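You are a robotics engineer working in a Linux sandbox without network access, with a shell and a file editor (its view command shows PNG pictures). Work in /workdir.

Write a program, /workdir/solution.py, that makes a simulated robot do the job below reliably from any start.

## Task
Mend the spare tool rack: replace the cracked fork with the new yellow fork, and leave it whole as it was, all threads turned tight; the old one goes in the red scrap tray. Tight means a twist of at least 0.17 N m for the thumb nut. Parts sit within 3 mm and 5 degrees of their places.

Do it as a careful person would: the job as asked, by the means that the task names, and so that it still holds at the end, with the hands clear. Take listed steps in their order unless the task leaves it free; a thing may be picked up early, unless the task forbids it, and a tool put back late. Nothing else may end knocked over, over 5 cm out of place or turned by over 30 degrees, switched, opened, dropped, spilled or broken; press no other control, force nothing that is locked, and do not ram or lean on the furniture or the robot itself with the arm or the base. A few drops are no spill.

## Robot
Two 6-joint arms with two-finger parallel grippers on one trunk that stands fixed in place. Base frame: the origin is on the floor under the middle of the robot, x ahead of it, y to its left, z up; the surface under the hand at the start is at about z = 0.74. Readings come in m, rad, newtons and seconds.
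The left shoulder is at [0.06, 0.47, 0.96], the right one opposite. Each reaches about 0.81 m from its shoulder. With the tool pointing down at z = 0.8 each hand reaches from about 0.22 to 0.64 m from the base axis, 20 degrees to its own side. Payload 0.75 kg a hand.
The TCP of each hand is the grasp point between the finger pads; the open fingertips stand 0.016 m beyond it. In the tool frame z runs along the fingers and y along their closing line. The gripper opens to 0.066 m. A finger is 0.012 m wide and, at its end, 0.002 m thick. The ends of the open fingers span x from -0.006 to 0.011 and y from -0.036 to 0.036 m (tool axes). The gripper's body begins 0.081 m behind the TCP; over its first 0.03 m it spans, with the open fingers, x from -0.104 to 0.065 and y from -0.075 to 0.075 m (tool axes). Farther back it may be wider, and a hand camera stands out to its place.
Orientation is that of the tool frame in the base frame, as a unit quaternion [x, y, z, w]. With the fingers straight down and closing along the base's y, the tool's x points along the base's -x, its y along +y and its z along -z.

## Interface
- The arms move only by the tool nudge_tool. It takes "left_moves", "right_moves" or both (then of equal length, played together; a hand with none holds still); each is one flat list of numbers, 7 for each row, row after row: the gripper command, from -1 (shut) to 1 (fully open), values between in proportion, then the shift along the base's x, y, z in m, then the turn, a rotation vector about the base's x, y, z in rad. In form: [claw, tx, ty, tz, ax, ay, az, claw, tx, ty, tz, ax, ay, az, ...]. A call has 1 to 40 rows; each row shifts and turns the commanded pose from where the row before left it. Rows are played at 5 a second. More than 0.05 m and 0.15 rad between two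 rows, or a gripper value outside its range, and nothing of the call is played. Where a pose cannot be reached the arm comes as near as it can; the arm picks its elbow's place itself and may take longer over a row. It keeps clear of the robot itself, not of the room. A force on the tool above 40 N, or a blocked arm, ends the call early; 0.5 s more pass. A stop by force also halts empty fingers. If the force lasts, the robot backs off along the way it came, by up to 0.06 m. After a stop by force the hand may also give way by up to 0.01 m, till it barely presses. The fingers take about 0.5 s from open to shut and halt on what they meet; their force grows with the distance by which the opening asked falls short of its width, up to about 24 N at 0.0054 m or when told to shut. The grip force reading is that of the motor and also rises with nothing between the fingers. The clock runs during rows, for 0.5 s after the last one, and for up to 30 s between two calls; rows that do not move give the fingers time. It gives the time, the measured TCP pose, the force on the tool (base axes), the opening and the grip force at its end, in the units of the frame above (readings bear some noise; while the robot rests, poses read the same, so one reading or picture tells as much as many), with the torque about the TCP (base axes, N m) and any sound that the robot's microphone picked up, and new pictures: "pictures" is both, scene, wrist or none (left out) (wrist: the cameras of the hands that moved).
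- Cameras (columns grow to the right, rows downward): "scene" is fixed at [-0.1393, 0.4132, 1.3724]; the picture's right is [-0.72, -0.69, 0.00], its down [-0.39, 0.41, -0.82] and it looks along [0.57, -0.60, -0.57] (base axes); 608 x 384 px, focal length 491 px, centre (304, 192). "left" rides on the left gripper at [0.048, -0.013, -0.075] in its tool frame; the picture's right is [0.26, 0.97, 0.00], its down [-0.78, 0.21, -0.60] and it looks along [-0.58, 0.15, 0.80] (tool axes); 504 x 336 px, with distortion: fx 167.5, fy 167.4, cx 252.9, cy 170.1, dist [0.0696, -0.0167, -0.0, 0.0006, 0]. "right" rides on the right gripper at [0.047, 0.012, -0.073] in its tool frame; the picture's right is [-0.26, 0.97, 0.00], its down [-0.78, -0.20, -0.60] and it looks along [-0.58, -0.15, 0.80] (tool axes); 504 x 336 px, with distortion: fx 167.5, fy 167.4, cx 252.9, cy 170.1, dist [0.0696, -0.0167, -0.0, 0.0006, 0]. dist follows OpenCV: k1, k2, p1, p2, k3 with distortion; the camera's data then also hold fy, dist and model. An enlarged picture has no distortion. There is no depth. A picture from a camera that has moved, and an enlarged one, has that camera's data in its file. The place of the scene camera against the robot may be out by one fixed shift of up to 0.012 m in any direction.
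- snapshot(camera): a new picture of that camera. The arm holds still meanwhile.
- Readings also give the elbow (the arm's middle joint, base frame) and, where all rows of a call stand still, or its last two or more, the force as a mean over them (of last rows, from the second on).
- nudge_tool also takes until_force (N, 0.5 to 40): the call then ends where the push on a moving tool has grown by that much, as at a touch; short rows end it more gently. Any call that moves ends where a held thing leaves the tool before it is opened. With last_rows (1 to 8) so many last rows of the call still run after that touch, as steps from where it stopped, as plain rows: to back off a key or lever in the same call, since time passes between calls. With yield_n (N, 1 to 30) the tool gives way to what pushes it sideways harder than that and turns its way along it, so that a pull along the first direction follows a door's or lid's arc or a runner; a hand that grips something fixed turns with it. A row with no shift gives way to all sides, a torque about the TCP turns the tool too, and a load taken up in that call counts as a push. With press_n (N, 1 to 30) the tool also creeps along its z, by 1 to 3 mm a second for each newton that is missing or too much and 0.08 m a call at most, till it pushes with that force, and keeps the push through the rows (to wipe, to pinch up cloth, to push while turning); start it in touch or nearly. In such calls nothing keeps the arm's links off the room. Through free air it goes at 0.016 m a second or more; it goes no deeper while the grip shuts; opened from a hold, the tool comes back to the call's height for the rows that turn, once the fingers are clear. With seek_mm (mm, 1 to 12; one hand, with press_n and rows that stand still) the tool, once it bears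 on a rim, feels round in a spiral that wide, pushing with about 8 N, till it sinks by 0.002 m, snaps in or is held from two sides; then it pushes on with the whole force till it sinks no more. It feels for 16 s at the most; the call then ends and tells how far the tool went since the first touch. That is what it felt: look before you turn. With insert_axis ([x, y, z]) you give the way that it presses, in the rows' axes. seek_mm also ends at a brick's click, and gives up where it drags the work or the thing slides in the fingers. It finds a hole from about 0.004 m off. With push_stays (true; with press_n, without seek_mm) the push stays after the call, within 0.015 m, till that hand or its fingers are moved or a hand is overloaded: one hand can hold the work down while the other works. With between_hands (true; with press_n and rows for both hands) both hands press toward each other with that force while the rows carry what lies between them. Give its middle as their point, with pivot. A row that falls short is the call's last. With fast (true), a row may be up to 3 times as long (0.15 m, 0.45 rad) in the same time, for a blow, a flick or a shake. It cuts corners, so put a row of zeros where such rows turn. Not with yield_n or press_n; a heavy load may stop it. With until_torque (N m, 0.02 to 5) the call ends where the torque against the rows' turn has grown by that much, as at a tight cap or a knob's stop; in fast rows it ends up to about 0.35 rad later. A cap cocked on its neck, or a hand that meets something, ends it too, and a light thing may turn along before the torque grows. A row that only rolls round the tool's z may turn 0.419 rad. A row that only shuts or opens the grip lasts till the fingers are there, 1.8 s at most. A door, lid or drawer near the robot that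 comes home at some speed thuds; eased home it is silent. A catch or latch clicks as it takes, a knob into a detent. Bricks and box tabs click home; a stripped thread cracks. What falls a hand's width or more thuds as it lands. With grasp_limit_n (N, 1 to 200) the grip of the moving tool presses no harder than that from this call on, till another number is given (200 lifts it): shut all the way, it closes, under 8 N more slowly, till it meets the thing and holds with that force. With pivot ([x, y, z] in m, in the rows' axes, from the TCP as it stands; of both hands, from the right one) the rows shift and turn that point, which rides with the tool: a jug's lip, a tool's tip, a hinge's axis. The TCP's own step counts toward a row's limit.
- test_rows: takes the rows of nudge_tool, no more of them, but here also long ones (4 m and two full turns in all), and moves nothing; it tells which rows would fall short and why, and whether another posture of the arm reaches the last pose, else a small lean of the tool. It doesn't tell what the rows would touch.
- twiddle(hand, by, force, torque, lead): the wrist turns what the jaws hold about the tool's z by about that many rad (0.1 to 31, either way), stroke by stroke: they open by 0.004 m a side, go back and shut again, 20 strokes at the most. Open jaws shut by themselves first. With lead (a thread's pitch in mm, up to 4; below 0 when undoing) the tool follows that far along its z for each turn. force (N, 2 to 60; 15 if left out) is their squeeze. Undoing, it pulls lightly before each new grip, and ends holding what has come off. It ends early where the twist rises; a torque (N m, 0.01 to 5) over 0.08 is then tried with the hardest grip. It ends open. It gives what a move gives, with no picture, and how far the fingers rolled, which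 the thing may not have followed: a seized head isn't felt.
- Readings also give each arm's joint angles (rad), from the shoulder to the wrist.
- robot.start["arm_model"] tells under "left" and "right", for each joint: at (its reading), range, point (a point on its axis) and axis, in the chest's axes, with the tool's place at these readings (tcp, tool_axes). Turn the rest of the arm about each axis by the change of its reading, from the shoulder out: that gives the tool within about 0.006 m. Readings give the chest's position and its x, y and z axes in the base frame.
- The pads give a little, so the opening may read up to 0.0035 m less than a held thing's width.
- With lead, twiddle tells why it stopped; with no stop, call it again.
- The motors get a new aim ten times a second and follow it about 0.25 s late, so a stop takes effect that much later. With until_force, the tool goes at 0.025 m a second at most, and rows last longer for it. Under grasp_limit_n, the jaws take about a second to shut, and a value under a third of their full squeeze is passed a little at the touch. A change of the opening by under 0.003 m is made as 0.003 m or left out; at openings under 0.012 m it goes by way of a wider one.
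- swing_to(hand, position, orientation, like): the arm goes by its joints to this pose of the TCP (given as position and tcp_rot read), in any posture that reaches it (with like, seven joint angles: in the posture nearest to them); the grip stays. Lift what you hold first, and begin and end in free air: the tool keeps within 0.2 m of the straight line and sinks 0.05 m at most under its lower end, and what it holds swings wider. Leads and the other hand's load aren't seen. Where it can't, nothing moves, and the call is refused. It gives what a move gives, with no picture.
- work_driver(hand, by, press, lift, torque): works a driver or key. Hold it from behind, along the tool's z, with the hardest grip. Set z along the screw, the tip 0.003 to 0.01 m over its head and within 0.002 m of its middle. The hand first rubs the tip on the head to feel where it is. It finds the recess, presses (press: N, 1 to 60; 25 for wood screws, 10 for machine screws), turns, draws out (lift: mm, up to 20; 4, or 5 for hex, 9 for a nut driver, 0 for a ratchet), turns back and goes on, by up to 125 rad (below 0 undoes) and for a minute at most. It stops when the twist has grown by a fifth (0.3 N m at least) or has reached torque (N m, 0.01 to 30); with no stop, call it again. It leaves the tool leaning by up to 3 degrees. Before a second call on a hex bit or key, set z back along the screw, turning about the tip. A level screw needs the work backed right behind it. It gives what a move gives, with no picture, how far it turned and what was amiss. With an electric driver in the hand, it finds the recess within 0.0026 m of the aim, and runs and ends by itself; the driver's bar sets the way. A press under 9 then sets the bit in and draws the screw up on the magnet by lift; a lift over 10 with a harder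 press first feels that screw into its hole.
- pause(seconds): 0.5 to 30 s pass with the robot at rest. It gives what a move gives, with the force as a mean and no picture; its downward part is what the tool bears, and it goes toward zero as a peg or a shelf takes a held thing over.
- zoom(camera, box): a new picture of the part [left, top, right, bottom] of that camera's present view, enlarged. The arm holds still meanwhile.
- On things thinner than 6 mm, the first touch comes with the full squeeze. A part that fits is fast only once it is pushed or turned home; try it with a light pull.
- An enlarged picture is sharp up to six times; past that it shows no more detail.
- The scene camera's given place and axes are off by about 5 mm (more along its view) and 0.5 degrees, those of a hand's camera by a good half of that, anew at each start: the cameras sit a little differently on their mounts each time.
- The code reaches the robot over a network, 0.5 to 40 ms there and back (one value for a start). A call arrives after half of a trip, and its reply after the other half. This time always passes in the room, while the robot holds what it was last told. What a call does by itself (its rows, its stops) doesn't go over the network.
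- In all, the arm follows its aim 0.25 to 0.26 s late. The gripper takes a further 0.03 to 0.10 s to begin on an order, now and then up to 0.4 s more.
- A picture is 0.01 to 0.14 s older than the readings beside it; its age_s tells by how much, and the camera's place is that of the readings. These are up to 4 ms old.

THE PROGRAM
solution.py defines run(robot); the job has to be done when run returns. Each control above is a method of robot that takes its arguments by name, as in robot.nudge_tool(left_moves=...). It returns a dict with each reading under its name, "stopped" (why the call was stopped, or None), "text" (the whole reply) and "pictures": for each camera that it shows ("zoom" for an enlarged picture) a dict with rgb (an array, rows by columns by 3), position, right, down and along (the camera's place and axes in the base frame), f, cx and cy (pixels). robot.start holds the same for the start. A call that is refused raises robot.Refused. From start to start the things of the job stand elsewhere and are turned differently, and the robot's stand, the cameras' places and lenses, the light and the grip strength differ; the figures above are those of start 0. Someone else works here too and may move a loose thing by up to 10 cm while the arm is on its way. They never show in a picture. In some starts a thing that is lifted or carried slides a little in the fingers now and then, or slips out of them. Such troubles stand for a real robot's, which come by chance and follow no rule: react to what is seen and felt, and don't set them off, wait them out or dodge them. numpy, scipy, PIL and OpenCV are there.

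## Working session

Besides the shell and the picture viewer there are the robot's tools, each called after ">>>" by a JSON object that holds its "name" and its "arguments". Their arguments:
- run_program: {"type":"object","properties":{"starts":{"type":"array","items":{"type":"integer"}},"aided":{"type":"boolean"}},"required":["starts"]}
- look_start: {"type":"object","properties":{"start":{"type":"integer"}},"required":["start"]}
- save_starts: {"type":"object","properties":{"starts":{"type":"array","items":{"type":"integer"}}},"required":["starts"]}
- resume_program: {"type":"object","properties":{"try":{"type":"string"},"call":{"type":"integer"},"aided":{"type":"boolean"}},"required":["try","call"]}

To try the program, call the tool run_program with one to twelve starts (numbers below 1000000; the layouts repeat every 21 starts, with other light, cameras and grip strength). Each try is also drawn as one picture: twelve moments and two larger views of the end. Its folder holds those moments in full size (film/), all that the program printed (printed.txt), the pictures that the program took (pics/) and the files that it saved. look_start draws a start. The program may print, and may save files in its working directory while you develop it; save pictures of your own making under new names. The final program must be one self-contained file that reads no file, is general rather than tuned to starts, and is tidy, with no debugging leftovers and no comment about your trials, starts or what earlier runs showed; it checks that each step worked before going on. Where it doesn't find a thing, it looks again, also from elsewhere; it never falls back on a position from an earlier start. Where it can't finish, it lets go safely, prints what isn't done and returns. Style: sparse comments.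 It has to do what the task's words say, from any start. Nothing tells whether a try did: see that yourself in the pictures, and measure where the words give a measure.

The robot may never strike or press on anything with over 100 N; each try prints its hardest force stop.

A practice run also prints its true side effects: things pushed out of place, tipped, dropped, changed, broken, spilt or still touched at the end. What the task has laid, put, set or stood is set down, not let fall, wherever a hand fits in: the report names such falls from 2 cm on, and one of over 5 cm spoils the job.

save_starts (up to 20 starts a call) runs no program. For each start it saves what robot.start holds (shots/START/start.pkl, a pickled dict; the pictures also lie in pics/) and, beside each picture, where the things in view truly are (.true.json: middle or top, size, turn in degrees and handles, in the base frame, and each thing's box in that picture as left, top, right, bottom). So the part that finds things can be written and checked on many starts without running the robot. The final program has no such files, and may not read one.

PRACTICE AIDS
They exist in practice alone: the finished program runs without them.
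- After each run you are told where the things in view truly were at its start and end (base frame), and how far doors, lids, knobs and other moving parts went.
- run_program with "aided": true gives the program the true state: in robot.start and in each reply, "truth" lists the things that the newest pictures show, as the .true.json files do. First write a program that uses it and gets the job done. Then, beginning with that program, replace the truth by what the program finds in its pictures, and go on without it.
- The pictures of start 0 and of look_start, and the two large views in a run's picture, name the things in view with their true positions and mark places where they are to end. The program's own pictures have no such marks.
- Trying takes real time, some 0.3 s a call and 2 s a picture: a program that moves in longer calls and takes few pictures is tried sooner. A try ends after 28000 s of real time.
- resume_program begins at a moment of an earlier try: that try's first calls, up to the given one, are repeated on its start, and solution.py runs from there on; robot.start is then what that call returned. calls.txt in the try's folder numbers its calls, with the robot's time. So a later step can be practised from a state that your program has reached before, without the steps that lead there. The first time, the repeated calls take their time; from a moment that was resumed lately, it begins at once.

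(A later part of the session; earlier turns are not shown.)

```bash
cd /workdir && cat src/find.py src/plan.py src/world.py
```

```text
from model import *

CELL, UNSEEN = .0025, .3


def likeness(view, look, hidden):
    """How much each pixel looks like the material rather than like the table, from 0 to 1."""
    if look == RED:
        like = (view.red - .55) / .2
    elif look == DARK:
        table = ~hidden & (view.yellow > .2) & (view.yellow < .7)
        level = np.median(view.bright[table]) if table.any() else 0
        like = np.minimum((level - view.bright - .15) / .3, (.45 - view.yellow) / .15)
    else:
        like = np.minimum((view.yellow - .5) / .2, (1. - view.red) / .2)
    return np.where(hidden, UNSEEN, np.clip(like, 0, 1)).astype(np.float32)


def stencil(parts, yaw):
    """Kernel that weighs the parts, seen from above, against a band around them."""
    size = int(max(np.linalg.norm(apply(L, m.verts)[:, :2], axis=1).max() for m, L in parts) / CELL) + 6
    inner = np.zeros((2 * size + 1,) * 2, np.uint8)
    for mesh, L in parts:
        P = apply(turn(z=yaw) @ L, mesh.verts)[:, :2] / CELL + size
        for face in mesh.faces:
            cv2.fillPoly(inner, [np.round(P[face] * 16).astype(np.int32)], 1, shift=4)
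    band = cv2.dilate(inner, np.ones((9, 9), np.uint8)) - inner
    inner = cv2.erode(inner, np.ones((2, 2), np.uint8))
    return (inner / inner.sum() - band / band.sum()).astype(np.float32)


def candidates(view, C, parts, z, area, yaws, others=()):
    """Scores and poses, best first, at which level parts with their base at height z match the picture."""
    index, _ = render(view, [(m, inv(C) @ L) for m, L in others])
    hidden = cv2.dilate((index >= 0).astype(np.uint8), np.ones((7, 7), np.uint8)) > 0
    xs, ys = np.arange(*area[:2], CELL), np.arange(*area[2:], CELL)
    height = z + .6 * max(m.verts[:, 2].max() for m, _ in parts)
    P = apply(inv(C), np.stack([*np.meshgrid(xs, ys), np.full((len(ys), len(xs)), height)], -1))
    uv = np.clip(view.project(P), -10, 2000).astype(np.float32)
    plan = cv2.remap(likeness(view, parts[0][0].look, hidden), uv[..., 0], uv[..., 1], cv2.INTER_LINEAR,
                     borderValue=UNSEEN)
    scores = np.array([cv2.filter2D(plan, -1, stencil(parts, yaw), borderType=cv2.BORDER_CONSTANT) for yaw in yaws])
    best, out = scores.max(0), []
    for _ in range(3):
        j, i = np.unravel_index(best.argmax(), best.shape)
        out.append((best[j, i], shift(xs[i], ys[j], z) @ turn(z=yaws[scores[:, j, i].argmax()])))
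        best[max(j - 8, 0):j + 9, max(i - 8, 0):i + 9] = -1
    return out


def redness(view, C, T):
    """Median redness of the plate of a fork at T."""
    spots = np.array([(x, y, FORK_H) for x in (-.034, -.028, -.022, -.016) for y in (-.026, -.019, -.012, .012, .019, .026)])
    uv = view.project(apply(inv(C) @ T, spots))
    red, yellow = (map_coordinates(im, uv.T[::-1], order=1, mode='constant') for im in (view.red, view.yellow))
    return np.median(red[yellow > .6]) if (yellow > .6).sum() > 3 else np.nan
from itertools import product
from eye import *


def shell(mesh, step=.018):
    """Points on the surface of a mesh's bounding box."""
    low, high = mesh.verts.min(0), mesh.verts.max(0)
    P = np.stack(np.meshgrid(*[np.linspace(a, b, int((b - a) / step) + 2) for a, b in zip(low, high)]), -1).reshape(-1, 3)
    return P[((P == low) | (P == high)).any(1)]


def points_of(parts):
    return np.concatenate([np.zeros((0, 3))] + [apply(L, shell(m)) for m, L in parts])


BODY_BOXES = [box(*size, UNKNOWN) for size in ((-25, 31, -75, 75, -124, -97), (-115, -25, -24, 24, -166, -108),
                                                (31, 62, -26, 26, -116, -86), (-35, 35, -35, 35, -250, -124))]
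BODY = np.concatenate([shell(m, step) for m, step in zip(BODY_BOXES, (.016, .02, .012, .03))])
JAWS, FOREARM_BOX = box(-26, 25, -50, 50, -97, 0, UNKNOWN), box(-30, 330, -35, 35, -35, 35, UNKNOWN)
FINGER_POINTS = np.concatenate([shell(box(*size, UNKNOWN), step) for size, step in (
    ((-10, 7, 1, 9, -15.1, -15), .016), ((-16, 10, 3, 16, -30.1, -30), .016), ((-26, 25, 4, 27, -97, -54), .022))])
# The instruction board behind the rack and the neighbouring job to its right.
KEEP_OUT = [(box(0, 100, -220, 220, -130, 350, UNKNOWN), shift(.076) @ turn(y=.48)),
            (box(55, 200, -220, 220, -105, -40, UNKNOWN), np.eye(4)),
            (box(-250, 300, -900, -470, -105, 30, UNKNOWN), np.eye(4))]
PLATFORM = box(-300, 185, -800, 800, 0, 835, UNKNOWN)


class Room:
    """Obstacles as boxes, and an arm's distance from them."""

    def __init__(self, parts):
        low, high = (np.array([f(m.verts, axis=0) for m, _ in parts]) for f in (np.min, np.max))
        back = np.array([inv(L) for _, L in parts])
        self.axes = back[:, :3, :3].reshape(-1, 3).T.astype(np.float32)
        self.offset = (back[:, :3, 3] - (low + high) / 2).ravel().astype(np.float32)
        self.half = ((high - low) / 2).ravel().astype(np.float32)

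    def distance(self, P):
        d = (np.abs(P.astype(np.float32) @ self.axes + self.offset) - self.half).reshape(len(P), -1, 3)
        outside = np.maximum(d, 0)
        square = np.einsum('ijk,ijk->ij', outside, outside).min(1, initial=1)
        return np.sqrt(square) if square.all() else np.sqrt(square) + np.minimum(d.max(2).min(1), 0)

    def clearance(self, hand, q, width, extra=()):
        """Least distance of the hand, its forearm and extra points of the hand from the obstacles."""
        T, F = hand.tip_at(q), hand.frames(q)
        jaw = FINGER_POINTS + (0, width / 2, 0)
        P = apply(T, np.concatenate([jaw, jaw * (1, -1, 1), BODY, np.reshape(extra, (-1, 3))]))
        forearm = apply(T @ inv(F[5] @ shift(HAND) @ WRIST_TO_TOOL @ TIP), np.linspace(F[2][:3, 3], F[3][:3, 3], 8))
        d = self.distance(np.concatenate([P, forearm]))
        return min(2 * d[:2 * len(jaw)].min(), d[2 * len(jaw):-8].min(), d[-8:].min() - .04)

    def rate(self, hand, poses, width):
        """Above 0 if the hand can take all these poses; 1 if it does so with ease."""
        score = 1.
        for T in poses:
            q = hand.joints(T)
            if q is None:
                return 0.
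            score = min(score, (q[2] - LIMITS[2, 0]) / .2, (q - LIMITS[:, 0]).min() / .2, (LIMITS[:, 1] - q).min() / .2,
                        (self.clearance(hand, q, width) - .003) / .01)
            if score <= 0:
                return 0.
        return score

    def route(self, hand, T, width, extra=()):
        """Joint path to T that keeps clear of the obstacles."""
        goal = hand.path([T])[0]
        tips = np.array([(x, y * (width / 2 + .002), 0) for x in (-.005, .005) for y in (-1, 1)])
        extra = np.concatenate([tips, np.reshape(extra, (-1, 3))])
        ends = [(q, self.clearance(hand, q, width, extra) - .001) for q in (hand.q, goal)]
        need = lambda q: min(.015, *[room + .15 * np.linalg.norm((q - end) * LEVERS) for end, room in ends])
        best = -.008, None
        for poses in detours(hand.tip, T):
            path = joint_path([q for q in (hand.q, *map(hand.joints, poses), goal) if q is not None])
            spare = 1.
            for q in path:
                spare = min(spare, self.clearance(hand, q, width, extra) - need(q))
                if spare <= best[0]:
                    break
            if spare >= 0:
                return path
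            best = max(best, (spare, path), key=first)
        if best[1] is None:
            raise Trouble('there is no free way')
        return best[1]


def detours(start, goal):
    """Poses to go by: first higher ones nearer to the robot, then any."""
    lift = lambda A, x, z: shift(min(x - A[0, 3], 0), 0, max(z - A[2, 3], 0)) @ A
    for x, z in [(1, -1)] + [(x, z) for z in (-.06, -.02, .03, .08, .13, .18) for x in (1, -.16, -.21)]:
        legs = [[lift(A, 1, z), A @ shift(z=-.05), lift(A, x, -1) if x < 0 else shift(-.04) @ A] for A in (start, goal)]
        for A, B in product(*legs):
            yield A, lift(A, x, z), lift(B, x, z), B
    for near, far, last in np.random.default_rng(0).uniform((-.1, -.1, 0), (.05, .1, .15), (500, 3, 3)):
        yield shift(*near / 2) @ start, shift(*2 * far) @ between(start, goal, .5), shift(*last / 2) @ goal


def joint_path(stops, step=.025):
    path = []
    for a, b in zip(stops, stops[1:]):
        length = max(np.linalg.norm((b - a) * LEVERS), abs(b - a).max() * step / .12)
        if length > 1e-4:
            path += list(np.linspace(a, b, int(length / step) + 2)[1:])
    return path or stops[-1:]
from collections import namedtuple
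from find import *
from plan import *

TABLE_AREA = (-.27, .11, -.5, .37)


class Grasp(namedtuple('Grasp', 'hand T width')):
    """A hand, the pose of its fingertips on a part, and the part's width there."""

    @property
    def opening(self):
        return min(self.width + .012, OPEN)


class Part:
    def __init__(self, name, meshes, home=None, width=0., grip=(0, 0, 0), depth=0., turns=(0,)):
        self.name, self.meshes, self.home, self.width = name, meshes, home, width
        self.grip, self.depth, self.turns = shift(*grip), depth, turns
        self.height = max(m.verts[:, 2].max() for m in meshes)
        self.T, self.mounted, self.hold = home, home is not None, None
        self.stroke, self.tight = None, True

    @property
    def hand(self):
        return self.hold and self.hold.hand

    @property
    def pose(self):
        return self.hand.tip @ inv(self.hold.T) if self.hold else self.T

    def items(self, T=np.eye(4)):
        return [(m, T) for m in self.meshes]

    def grasp(self, hand, tilt, azimuth=0):
        return Grasp(hand, self.grip @ tool((0, 0, 0), azimuth, tilt) @ shift(z=self.depth), self.width)


class World(Rig):
    """What is known of the rack and the loose parts, in the frame of the cracked fork's station."""

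    def __init__(self, robot):
        super().__init__(robot)
        self.middle, self.orange = 0., {}
        self.old = Part('cracked fork', [OLD_FORK], shift(), .064, (-.005, 0, .0045))
        self.new = Part('new fork', [FORK], shift(), .064, (-.005, 0, .0045))
        self.strip = Part('clamp strip', [STRIP], shift(0, 0, FORK_H), .062, (0, 0, .0045), 0, (0, 180))
        self.nuts = [Part('thumb nut', [NUT], shift(0, y, FORK_H + STRIP_H), .022, (0, 0, .009), .002, range(0, 360, 15))
                     for y in (STUD_Y, -STUD_Y)]
        self.holder = Part('tool holder', HOLDER, shift(SEAT_X), .03, (0, 0, .021), .004)
        self.tray = Part('scrap tray', TRAY)
        self.new.T, self.new.mounted = None, False
        self.parts = [self.old, self.new, self.strip, *self.nuts, self.holder, self.tray]

    def items(self, wanted):
        """The rack's fixed meshes and those of the wanted parts, with their poses."""
        out = [(m, shift(0, self.middle)) for m in (RAIL, BASE, TABLE_TOP)] + [(STUD, shift(0, y)) for y in (STUD_Y, -STUD_Y)]
        for y in self.middle + np.array([-PITCH, 0, PITCH]):
            out += station(y) if abs(y) > .01 else []
        return out + [item for p in self.parts if p.pose is not None and wanted(p) for item in p.items(p.pose)]

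    def held(self, hand):
        return [item for p in self.parts if p.hand is hand for item in p.items(inv(p.hold.T))]

    def in_hand(self, hand):
        return next((p for p in self.parts if p.hand is hand), None)

    def other(self, hand):
        return self.hands[hand is self.hands[0]]

    def room(self, hand, *skip, alone=False, other_at=None):
        parts = self.items(lambda p: p.hand is not hand and p not in skip) + [(PLATFORM, hand.base)]
        parts += [(m, shift(0, self.middle) @ L) for m, L in KEEP_OUT]
        if not alone:
            other = self.other(hand)
            q = other.q if other_at is None else other_at
            parts += [(m, other.tip_at(q)) for m in BODY_BOXES + [JAWS]] + [(FOREARM_BOX, other.base @ other.frames(q)[2])]
        return Room(parts)

    def look(self, hand, least=.5):
        return hand.locate(self.items(lambda p: p.mounted), self.held(hand), least=least) > least

    def around(self, hand, part):
        """Everything but the part, as the hand's camera would see it."""
        hands = [hand] + [part.hand] * (part.hand is self.other(hand))
        jaws = [(m, h.tip @ L) for h in hands for m, L in fingers(h.width)]
        return self.items(lambda p: p is not part) + [(SHADE, shift(0, self.middle))] + jaws

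    def close_up(self, hand, items, margin):
        P = apply(inv(hand.tip @ hand.mount), points_of(items))
        uv = P[:, :2] / np.maximum(P[:, 2:], .02)
        pad = margin / max(P[:, 2].min(), .04)
        low, high = np.clip([uv.min(0) - pad, uv.max(0) + pad], (-1.3, -1.), (1.3, .8)) * 168 + (252, 169)
        half = np.clip(max((high - low) / (3, 2)), 50, 150) * np.array([1.5, 1])
        centre = np.clip((low + high) / 2, half, (504, 336) - half)
        return hand.look([int(v) for v in np.r_[centre - half, centre + half]])

    def measure(self, hand, part, spread, margin=.012, firm=False):
        """The part's pose by a close picture, and how well that fits; a farther pose has to fit clearly better."""
        views = [(self.close_up(hand, part.items(part.pose), margin), hand.tip @ hand.mount)]
        others = self.around(hand, part)
        pivot, best = part.hold.T if part.hold else part.grip, (None, -1)
        for scale, reaches in [(1e-6, (4,))] * firm + [(.05, (8, 4, 3)), (1, (30, 16, 8, 4, 3))]:
            found = fit(views, part.items(), part.pose, spread * scale, others, reaches, pivot)[:2]
            best = found if found[1] > best[1] + .08 else best
        return best

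    def travel(self, hand, T, width=None):
        for _ in range(3):
            load = points_of(self.held(hand))
            path = self.room(hand).route(hand, T, max(hand.width, width or 0), load)
            done = hand.follow(joint_path([hand.q] + path, .016) if len(load) else path)
            self.check_hold(hand)
            if done:
                if gap(hand.tip, T)[0] > .008:
                    hand.swing(path[-1] - hand.lag(path[-1], 0))
                if width is not None:
                    hand.grip(width)
                return
        raise Trouble(f'the {hand.name} arm is blocked')

    def check_hold(self, hand):
        for part in self.parts:
            if part.hand is hand and hand.width < .4 * part.hold.width:
                part.T, part.hold, hand.load = part.pose, None, 0.
                raise Lost(part)

    def withdraw(self, hand):
        self.travel(hand, hand.base @ stand_by(hand))

    def make_way(self, hand):
        other = self.other(hand)
        if not self.held(other) and gap(other.read, stand_by(other))[0] > .08:
            self.withdraw(other)

    def find_rack(self, hand):
        forks = [(FORK, shift(0, k * PITCH)) for k in (-1, 0, 1)]
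        side, other = -hand.sign, self.other(hand)
        if other.name in self.orange:
            poses = [inv(other.base) @ tool((x, self.middle + side * y, z), 15 * hand.sign, tilt)
                     for x, y, z, tilt in ((-.18, .05, .18, 30), (-.22, .1, .17, 40), (-.17, .12, .2, 20), (-.26, .03, .15, 50))]
        else:
            poses = [tool((x, side * y, z), 0, tilt) for x, y, z, tilt in
                     ((.29, .13, 1.06, 28), (.25, .25, 1.09, 20), (.3, 0, 1.06, 35), (.24, .13, 1.1, 15), (.3, .35, 1.08, 35))]
        calibrated = False
        for q in [hand.solve(T @ inv(TIP)) for T in poses]:
            if q[2] < LIMITS[2, 0]:
                continue
            hand.swing(q)
            calibrated = calibrated or hand.calibrate()
            if not calibrated:
                continue
            view, best = hand.look(FULL), (.55, None)
            C, jaws = hand.read @ TIP @ hand.mount, [(m, hand.read @ TIP @ L) for m, L in fingers(hand.width)]
            for score, T in candidates(view, C, forks, RAIL_Z, (.15, .75, -.5, .5), np.radians(np.arange(-72, 73, 4)), jaws):
                if score > .12:
                    G, share, _ = fit([(view, C)], rack_parts(), T, spread_of(*[.02] * 3, *[.06] * 3), jaws, (24, 16, 10, 6, 3))
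                    best = max(best, (share, G), key=first)
            if best[1] is None:
                continue
            reds = np.array([redness(view, C, best[1] @ L) for _, L in forks])
            if np.isnan(reds).any() or reds.max() < np.median(reds) + .06:
                continue
            self.middle = (1 - reds.argmax()) * PITCH
            hand.base = inv(level(best[1], RAIL_Z) @ shift(0, -self.middle))
            seen = hand.base @ best[1] @ shift(0, -self.middle)
            if hand.locate(self.items(lambda p: p.mounted), view=view, guess=seen) > .55:
                self.orange[hand.name] = (reds.max() + np.median(reds)) / 2
                return
        raise Trouble(f'the {hand.name} camera does not find the rack with its cracked fork')

    def survey(self, hand, count):
        """Look at the rack from those postures in which the hand's pose is the least certain."""
        room = self.room(hand)
        poses = [tool((-.05, self.middle, 0), a * hand.sign, tilt) @ turn(z=roll) @ shift(z=-back)
                 for a in (-25, 15, 55) for tilt, back in ((12, .15), (35, .16), (58, .14)) for roll in (-1.2, 0, 1.2)]
        poses = [T for T in poses if room.rate(hand, [T], OPEN) >= 1 and room.clearance(hand, hand.joints(T), OPEN) > .03]
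        for _ in range(min(count, len(poses))):
            doubts = [hand.doubt(hand.solve(inv(hand.base) @ T @ inv(TIP)) - hand.x[6:12]) for T in poses]
            T = poses.pop(int(np.argmax(doubts)))
            if hand.joints(T) is not None:
                self.travel(hand, T)
                self.look(hand, .6)

    def spot(self, hand, part, view):
        """Look for a loose part on the table in a picture."""
        C, others = hand.tip @ hand.mount, self.around(hand, part)
        yaws = np.radians(np.arange(0, 360 / len(part.turns), 5)) if part not in self.nuts else [0.]
        hiding = [item for item in others if item[0] is not TABLE_TOP]
        for score, T in candidates(view, C, part.items(), TABLE_Z, TABLE_AREA, yaws, hiding):
            if score < (.3 if part is self.tray else .45):
                break
            G, share, _ = fit([(view, C)], part.items(), T, spread_of(.008, .008, .002, .01, .01, .08), others, (10, 6, 3))
            if part in (self.old, self.new) and (redness(view, C, G) > self.orange[hand.name]) != (part is self.old):
                continue
            if share > .6:
                part.T = level(G, TABLE_Z)
                return True
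        return False

    def look_for(self, hands, part, place):
        """Look for a part from above a place on the table."""
        rooms = {hand: self.room(hand, alone=not self.held(self.other(hand))) for hand in hands}
        for tilt, azimuth, hand in product((0, 10, 20, 30, 40), (0, 30, 60), hands):
            T = tool((*place, TABLE_Z), azimuth * hand.sign, tilt) @ shift(z=-.22 / np.cos(np.radians(tilt)))
            if rooms[hand].rate(hand, [T], OPEN) > .7:
                self.make_way(hand)
                self.travel(hand, T, None if self.held(hand) else OPEN)
                return self.spot(hand, part, hand.look(FULL))
        return False

    def search(self, hands, part):
        """Look over the table, at the last known place first, until a loose part is found."""
        near = np.array([-.17, self.middle]) if part.T is None else part.T[:2, 3]
        places, part.T = [np.clip(near, (-.19, -.42), (0, .3))], None
        for xs, y0 in (((-.17, -.04), -.36), ((-.22, -.1, .02), -.28)):
            grid = [(x, y + self.middle) for x in xs for y in np.arange(y0, .33, .16) if x < -.09 or abs(y) > .16]
            places += sorted(grid, key=lambda p: np.linalg.norm(p - near))
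        for place in places:
            if self.look_for(hands, part, place):
                if part is self.tray:
                    self.look_for(hands, part, part.T[:2, 3])
                return
        raise Gone(f'the {part.name} is not to be seen')


class Gone(Trouble):
    pass


class Lost(Trouble):
    def __init__(self, part):
        super().__init__(f'the {part.name} is not where it should be')
        self.part = part


def stand_by(hand):
    return tool((.26, -.36 * hand.sign, 1.07), 0, 10)


def level(T, z):
    return shift(*T[:2, 3], z) @ turn(z=np.arctan2(T[1, 0], T[0, 0]))
```

```bash
cd /workdir && sed -n 1,450p src/job.py
```

```text
from world import *

STUD_TOP, THREAD_TOP, LEAD, TIGHT = .028, .0232, .001, .25
# The fingers settle on the nut's ribs, so it turns by whole notches (degrees).
NOTCH, SIDE_TILT, NUT_OPENING, HOLDER_WEIGHT = 45, 5, .034, 4.5
LOOSE, IN_HAND = spread_of(.005, .005, .003, .015, .015, .06), spread_of(.003, .001, .003, .05, .1, .03)
ON_STUD, IN_FORK = spread_of(.0003, .0003, .003, .002, .002, .002), spread_of(.008, .001, .001, .01, .01, .001)
HANGING = spread_of(.005, .005, .004, .04, .04, .001)
PROBES = [(0, 0), (0, 0), (1.5, 0), (-1.5, 0), (0, 1.5), (0, -1.5), (3, 0), (-3, 0), (2, 2), (-2, -2), (2, -2), (-2, 2)]


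def azimuth_of(T):
    return np.arctan2(-T[0, 1], T[1, 1])


class Job(World):
    worker = helper = None

    def assign_hands(self):
        left, right = [self.lever(hand, shift()) for hand in self.hands]
        self.worker = self.hands[0] if left < right - .04 else self.hands[1]
        self.helper = self.other(self.worker)
        for nut in self.nuts:
            nut.stroke = self.plan_strokes(nut)

    def lever(self, hand, T):
        return np.linalg.norm((apply(twist(hand.x[:6]) @ hand.base, hand.shoulder) - T[:3, 3])[:2])

    def free_hands(self):
        return [hand for hand in (self.worker, self.helper) if not self.held(hand)]

    def ease(self, T, grasp, room):
        return room.rate(grasp.hand, [raised(T @ grasp.T, .03), T @ grasp.T], grasp.opening)

    def station_room(self, *skip):
        return self.room(self.worker, self.old, self.new, self.strip, self.holder, *skip, alone=True)

    def rack_options(self, part):
        """The grasps in which the working hand serves the part's place on the rack, the least tilted first."""
        if part in self.nuts:
            return [part.grasp(self.worker, part.stroke[0], a) for a in part.turns]
        room = self.station_room(*self.nuts)
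        scores = {t: min(self.ease(part.home, part.grasp(self.worker, t), room), .7) for t in range(12, 44, 2)}
        if not max(scores.values()):
            raise Trouble(f'the place of the {part.name} is out of reach')
        tilts = [t for t in scores if scores[t] >= max(scores.values())]
        return [part.grasp(self.worker, t, a) for t in tilts[:10:3] for a in part.turns]

    def rooms(self, part, later=False):
        gone = [p for p in self.parts if p.mounted and later and part is self.new]
        return {hand: self.room(hand, part, *gone, alone=True) for hand in self.hands}

    def best_grasp(self, T, options, rooms):
        best = 0., None
        for grasp in options:
            best = max(best, (self.ease(T, grasp, rooms[grasp.hand]), grasp), key=first)
            if best[0] >= 1:
                break
        return best

    def any_grasps(self, part, hands):
        """Ways to take a part off the table, the surest first; a fork may also be taken by one of its arms."""
        tilts = 12, 0, 24, -15, 36, -30, 46
        if part not in (self.old, self.new):
            return [part.grasp(hand, tilt, a) for tilt in tilts for a in part.turns for hand in hands]
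        leans = [tool((0, 0, 0), a, tilt) for tilt in tilts for a in (0, 180)]
        arms = [[(shift(-.054 + .014 * min(L[0, 2], 0), y, .005) @ turn(x=s * side) @ L, .013) for L in leans
                 for y in (-.0255, .0255) for s in (-1, 1)[:1 + (side > 0)]] for side in (0, .25, .45)]
        across = [(shift(x, 0, .0045) @ L, part.width) for L in leans for x in (-.01, -.035, .015)]
        return [Grasp(hand, *way) for way in arms[0] + across + arms[1] + arms[2] for hand in hands]

    def free_place(self, part, grasp, options=()):
        """A clear place on the table for a part in this grasp, where one of the options can take it again."""
        things = Room([item for item in self.items(lambda p: p is not part and not p.hold) if item[0] is not TABLE_TOP])
        room, rooms, outline = self.room(grasp.hand, part), self.rooms(part, True), points_of(part.items())
        outline = outline[outline[:, 2] == 0]
        centre, wish = (outline.min(0) + outline.max(0)) / 2, np.array([-.18, -.08 * self.worker.sign])
        places = [np.array([x, y + self.middle]) for x in np.arange(-.205, 0, .02) for y in np.arange(-.24, .32, .02)]
        best = 0., None
        for k, place in enumerate(sorted(places, key=lambda p: np.linalg.norm(p - wish))):
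            for a in sorted(range(-180, 180, 20), key=lambda a: abs(a - 30 * self.worker.sign)):
                T = shift(*place, TABLE_Z) @ turn(z=np.radians(a)) @ shift(*-centre)
                P = apply(T, outline)
                score = min((things.distance(P).min() - .005) / .02, 1)
                if P[:, 0].min() < -.235 or P[:, 1].max() > .33 + self.middle or score <= best[0]:
                    continue
                score = min(score, self.ease(T, grasp, room))
                if score > best[0] and options:
                    score = min(score, self.best_grasp(T, options, rooms)[0])
                best = max(best, (score, T), key=first)
                if best[0] >= max(1 - k / 200, .5):
                    return best[1]
        if options and best[0] < .45:
            return self.free_place(part, grasp)
        if not best[0]:
            raise Trouble(f'there is no free place for the {part.name}')
        return best[1]

    def sight_rack(self, hand):
        if not (self.look(hand) or self.look(hand, .4)):
            raise Trouble(f'the {hand.name} camera has lost the rack')

    def sight(self, hand, part):
        """Bring the hand's and the part's poses into agreement with a picture."""
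        if part.mounted:
            return self.sight_rack(hand)
        T, share = self.measure(hand, part, LOOSE)
        if share < .6:
            if not self.spot(hand, part, hand.look(FULL)):
                raise Lost(part)
            return
        part.T = T

    def inspect(self, part, firm=True):
        """Measure anew how a part lies in the fingers."""
        T, share = self.measure(part.hand, part, IN_HAND, .008, firm)
        if share > .5:
            part.hold = part.hold._replace(T=inv(T) @ part.hand.tip)
        return share > .5

    def approach(self, hand, T, width):
        """Travel to T, or as far back along the fingers as there is room for."""
        room = self.room(hand)
        for ahead in (0, .015, .03, .045):
            if room.rate(hand, [T @ shift(z=ahead)], width) > .3:
                break
        else:
            ahead = 0
        self.travel(hand, T @ shift(z=ahead), width)

    def take(self, part, grasp):
        hand, hover = grasp.hand, part.height + .005 - grasp.T[2, 3] + abs(grasp.T[2, 1]) * grasp.opening / 2
        self.make_way(hand)
        for attempt in range(6):
            before = part.T
            for back in (.06, .025, 0)[min(attempt, 1):]:
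                G = raised(part.T @ grasp.T, hover) @ shift(z=-back)
                if back:
                    self.approach(hand, G, grasp.opening)
                else:
                    hand.settle(G, .001)
                self.sight(hand, part)
                if gap(before, part.T)[0] > .02 or gap(before, part.T)[1] > .2:
                    return False
            G = part.T @ grasp.T
            hand.sink(raised(G, hover - .001))
            hand.move(G, .003)
            self.note('down', hand, G, part)
            if hand.tip[2, 3] - G[2, 3] < .0035:
                hand.settle(G, .0012, tries=2)
                if abs(hand.grip(0) - grasp.width + .0005) < .003:
                    self.attach(part, grasp)
                    return True
                hand.grip(grasp.opening)
            hand.move(raised(hand.tip, .02), .005)
        raise Trouble(f'the fingers do not get hold of the {part.name}')

    def attach(self, part, grasp):
        miss = inv(grasp.T) @ inv(part.T) @ grasp.hand.tip
        miss[1, 3] = 0
        part.hold = grasp._replace(T=grasp.T @ miss)

    def lift(self, part):
        hand, start, width, push = part.hand, part.hand.tip, part.hand.width, 0
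        top, risen = STUD_TOP + .008 - part.T[2, 3] if part.mounted else .012, 0.
        while risen < top - .005:
            if push > 6:
                raise Trouble(f'the {part.name} is stuck')
            hand.move(raised(start, min(risen + .013, top)), .003 if part.mounted else .006, force=(0, 0, push))
            self.check_hold(hand)
            self.note('lift', hand, start, part)
            if part.mounted and hand.width < width - .0025:
                raise Trouble(f'a finger has slid off the {part.name}')
            before, risen = risen, hand.tip[2, 3] - start[2, 3]
            push += 3 * (risen < before + .003)
        self.inspect(part, part.mounted)
        part.mounted = False
        self.note('held', hand, start, part)

    def aim(self, part, T):
        """The hand's pose that brings a held part to T, pitched as little as its reach demands."""
        for pitch in (0, -2, 2, -4, 4, -7, 7, -10, 10, -15, 15, -22, 22):
            G = T @ part.hold.T @ turn(y=np.radians(pitch))
            if all(part.hand.joints(raised(G, h)) is not None for h in (-.004, .03)):
                return G
        raise Trouble(f'the place for the {part.name} is out of reach')

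    def lower(self, hand, G, depth):
        """Let the hand down from G by up to depth; True if it comes to rest on something."""
        for drop in np.arange(.004, depth + .008, .004):
            before = hand.tip[2, 3]
            hand.move(raised(G, -drop), .004)
            self.check_hold(hand)
            if hand.tip[2, 3] > max(G[2, 3] - drop + .004, before - .0015):
                return True
        return False

    def release(self, part):
        grasp = part.hold
        grasp.hand.relax()
        part.T, part.hold = part.T if part.mounted else part.pose, None
        grasp.hand.grip(grasp.opening)

    def set_down(self, part, T):
        """Put a held part down at T; False if something is in the way."""
        hand, clear = part.hand, .03 if T[2, 3] < TABLE_Z + .001 else .045
        self.make_way(hand)
        self.travel(hand, raised(self.aim(part, T), clear))
        self.inspect(part, False)
        G = self.aim(part, T)
        hand.settle(raised(G, clear - .018), .002)
        touched = self.lower(hand, raised(G, clear - .018), clear)
        self.note(f'set {touched}', hand, G, part)
        if hand.tip[2, 3] > G[2, 3] + .007:
            hand.move(raised(G, clear), .006)
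            return False
        self.release(part)
        part.T = level(part.T, min(T[2, 3], TABLE_Z + .002))
        hand.move(raised(G, clear), .006)
        self.sight(hand, part)
        self.note('lies', hand, G, part)
        return True

    def persist(self, step, *arguments):
        """Repeat a step until it says that it is done, finding again what gets lost on the way."""
        setbacks = 0
        for _ in range(10):
            try:
                if step(*arguments):
                    return
            except Lost as lost:
                print(lost)
                self.recover(lost.part)
            except Gone:
                raise
            except Trouble as trouble:
                setbacks += 1
                if setbacks > 2:
                    raise
                print(trouble)
                self.regroup()
        raise Trouble(f'{step.__name__} fails time and again')

    def recover(self, part):
        if part is self.holder:
            raise Gone('the tool holder is lost')
        if not self.free_hands():
            self.park(self.in_hand(self.worker))
        near = part.home is not None and np.linalg.norm((part.T - part.home)[:2, 3]) < .03
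        part.mounted = False
        if not (near and self.on_studs(part)):
            self.search(self.free_hands(), part)

    def on_studs(self, part):
        """True if a close look shows the part on its studs."""
        hand, last, grasp = self.worker, part.T, self.rack_options(part)[0]
        part.T = part.home
        G = part.grasp(hand, *part.stroke[:2]).T if part in self.nuts else grasp.T
        self.make_way(hand)
        self.travel(hand, shift(*part.home[:2, 3], STUD_TOP + .008) @ G @ shift(z=-.02), OPEN)
        self.sight_rack(hand)
        best = .5, last
        for z in np.linspace(part.home[2, 3], THREAD_TOP, 3) if part in self.nuts else [part.home[2, 3]]:
            part.T = shift(*part.home[:2, 3], z)
            T, share = self.measure(hand, part, ON_STUD, firm=True)
            best = max(best, (share * (abs(T[2, 3] - z) < .003), part.T), key=first)
        part.T, part.mounted = best[1], best[1] is not last
        return part.mounted

    def back_off(self, hand):
        """Take a hand off the work, leaving there what is not yet free of it."""
        part = self.in_hand(hand)
        if part and part.mounted:
            self.release(part)
        elif not part:
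            hand.relax()
            hand.grip(min(hand.width + .012, OPEN))
        hand.move(hand.tip @ shift(z=-.04), .008)

    def regroup(self):
        if self.holder.hand is not self.worker:
            self.back_off(self.worker)
            self.survey(self.worker, 2)

    def stage(self, part, options):
        """True once the loose part lies where one of the options can take it; else moves it there."""
        if not part.hold:
            score = self.best_grasp(part.T, options, self.rooms(part, True))[0]
            if score > .4:
                return True
            other, grasp = self.best_grasp(part.T, self.any_grasps(part, self.free_hands()), self.rooms(part))
            if other <= score:
                if score:
                    return True
                raise Trouble(f'the {part.name} lies out of reach')
            if not self.take(part, grasp):
                return False
            self.lift(part)
        self.park(part, options)
        return False

    def fetch(self, part, options):
        if not part.hold:
            if not (self.stage(part, options) and self.take(part, self.best_grasp(part.T, options, self.rooms(part))[1])):
                return False
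            self.lift(part)
        return True

    def park(self, part, options=()):
        if part.hold and not self.set_down(part, self.free_place(part, part.hold, options)):
            self.take_stock(part.hand)
        return not part.hold

    def take_stock(self, hand):
        """Find again all that lies on the table."""
        for part in self.parts:
            if not (part.mounted or part.hold):
                self.search(self.free_hands() or [hand], part)

    def dismount(self, part):
        """Take a part off the studs and put it aside."""
        if part.mounted and part in self.nuts:
            self.unscrew(part)
        elif part.mounted and self.take(part, self.rack_options(part)[0]):
            self.lift(part)
        if part.mounted:
            return False
        return self.put_away() if part is self.old else self.park(part, self.rack_options(part))

    def put_on(self, part, seat, yaw=0.):
        """Lower a held part over the studs until it rests at the height of its seat."""
        hand, over, misses = part.hand, shift(*part.home[:2, 3], STUD_TOP + .004) @ turn(z=yaw), 0
        self.make_way(hand)
        if gap(hand.tip, self.aim(part, over))[0] > .02:
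            self.travel(hand, raised(self.aim(part, over), .02))
            self.look(hand)
        hand.settle(raised(self.aim(part, over), .005), .002)
        for _ in range(20):
            self.sight_rack(hand)
            self.inspect(part)
            G = shift(*np.multiply(PROBES[misses % len(PROBES)], MM)) @ self.aim(part, over)
            hand.sink(G)
            self.note('over', hand, G, part)
            self.lower(hand, G, over[2, 3] - seat + .004)
            self.note('probe', hand, G, part)
            if part.pose[2, 3] < min(seat + .0035, (seat + STUD_TOP) / 2):
                return
            misses += np.linalg.norm((hand.tip - G)[:2, 3]) < .001
            hand.move(raised(G, .005), .003)
        raise Trouble(f'the {part.name} does not go onto the studs')

    def mount(self, part):
        if part.mounted:
            return True
        if not self.fetch(part, self.rack_options(part)):
            return False
        hand = part.hand
        self.put_on(part, part.home[2, 3], np.pi * (abs(azimuth_of(part.hold.T)) > np.pi / 2))
        self.release(part)
        part.T, part.mounted = part.home, True
        hand.move(raised(hand.tip, STUD_TOP + .008 - hand.tip[2, 3]), .004)
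        self.sight_rack(hand)
        T, share = self.measure(hand, part, LOOSE, firm=True)
        self.note('lies', hand, hand.tip, part)
        if share < .4 or gap(T, part.home)[0] > .006:
            raise Lost(part)
        return True

    def plan_strokes(self, nut):
        """Tilt, middle azimuth, half swing and half roll of the stroke that turns this nut by the most notches."""
        hand, room = self.worker, self.station_room(nut)

        def free(stroke, phase, bend):
            poses = [self.nut_pose(nut, stroke, phase, z) for z in (nut.home[2, 3], STUD_TOP + .003)]
            return room.rate(hand, poses, NUT_OPENING) > .35 and hand.joints(poses[0])[2] > LIMITS[2, 0] + bend

        azimuths = np.arange(-96, 97, 6) + 30 * hand.sign
        for bend in (.28, .18, .07):
            best = 0, None
            for tilt in range(4, 42, 2):
                ok = np.flatnonzero(np.diff([0] + [free((tilt, a, 0, 0), 0, bend) for a in azimuths] + [0])).reshape(-1, 2)
                if not len(ok) or best[0] == 4:
                    continue
                low, high = azimuths[max(ok, key=np.diff) - (0, 1)]
                most = np.degrees(np.arcsin(min(np.sin(np.radians(SIDE_TILT)) / np.sin(np.radians(tilt)), 1)))
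                for notches in range(best[0] + 1, 5):
                    swing = min(high - low, notches * NOTCH) / 2
                    plan = tilt, (low + high) / 2, swing, notches * NOTCH / 2 - swing
                    if swing >= 15 and plan[3] <= most and all(free(plan, s, bend) for s in (-1, -.5, .5, 1)):
                        best = notches, plan
            if best[0]:
                return best[1]
        raise Trouble('a thumb nut is out of reach')

    def nut_pose(self, nut, plan, phase, z=None):
        tilt, azimuth, swing, roll = plan
        z = nut.T[2, 3] if z is None else z
        return shift(*nut.home[:2, 3], z) @ nut.grasp(self.worker, tilt, azimuth + phase * swing).T @ turn(z=-np.radians(phase * roll))

    def sweep(self, nut, plan, start, end, width, step=8., **options):
        n = int(abs(end - start) * (plan[2] + plan[3]) / step) + 1
        poses = [self.nut_pose(nut, plan, s) for s in np.linspace(start, end, n + 1)[1:]]
        return self.worker.follow(self.worker.path(poses), width=width, rest=1, **options)

    def reach_nut(self, nut, plan):
        hand = self.worker
        self.make_way(hand)
        self.travel(hand, self.nut_pose(nut, plan, 0, STUD_TOP + .012) @ shift(z=-.03), NUT_OPENING)
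        self.sight(hand, nut)
        hand.settle(self.nut_pose(nut, plan, 0) @ shift(z=-.018), .0015)
        self.sight(hand, nut)
        T, share = self.measure(hand, nut, ON_STUD, firm=True)
        if share < .4:
            raise Lost(nut)
        self.screw(nut, np.clip(nut.T[2, 3], T[2, 3] - .0015, T[2, 3] + .0015))
        hand.settle(self.nut_pose(nut, plan, 0))

    def screw(self, nut, z):
        nut.T = shift(*nut.home[:2, 3], np.clip(z, nut.home[2, 3], THREAD_TOP))

    def leave_nut(self):
        hand = self.worker
        hand.relax()
        hand.grip(NUT_OPENING)
        hand.move(raised(hand.tip, .025), .006)

    def wind_back(self, nut, plan, start, end):
        """Go back with open fingers; True if the hand ends at the right height."""
        hand, T = self.worker, self.nut_pose(nut, plan, end)
        self.sweep(nut, plan, start, end, NUT_OPENING, 12.)
        hand.settle(T, .0015, tries=3)
        hand.settle(T, .003, tries=4)
        self.note('ready', hand, T, nut)
        return abs(hand.tip[2, 3] - T[2, 3]) < .003

    def turn_nut(self, nut, plan, start, end):
        """Turn the nut with shut fingers; False if the hand is stopped or loses it."""
        done = self.sweep(nut, plan, start, end, 0)
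        self.screw(nut, nut.T[2, 3] + round((end - start) * (plan[2] + plan[3]) / NOTCH) * NOTCH / 360 * LEAD)
        self.note('turned', self.worker, self.nut_pose(nut, plan, end), nut)
        return done and self.worker.width > nut.width - .004

    def comes_off(self, nut):
        hand, start = self.worker, self.worker.tip
        for height in (.004, .007):
            hand.move(raised(start, height), .005)
            self.note('pulled', hand, start, nut)
            if hand.tip[2, 3] > start[2, 3] + .003:
                return True
        hand.move(start, .005)
```

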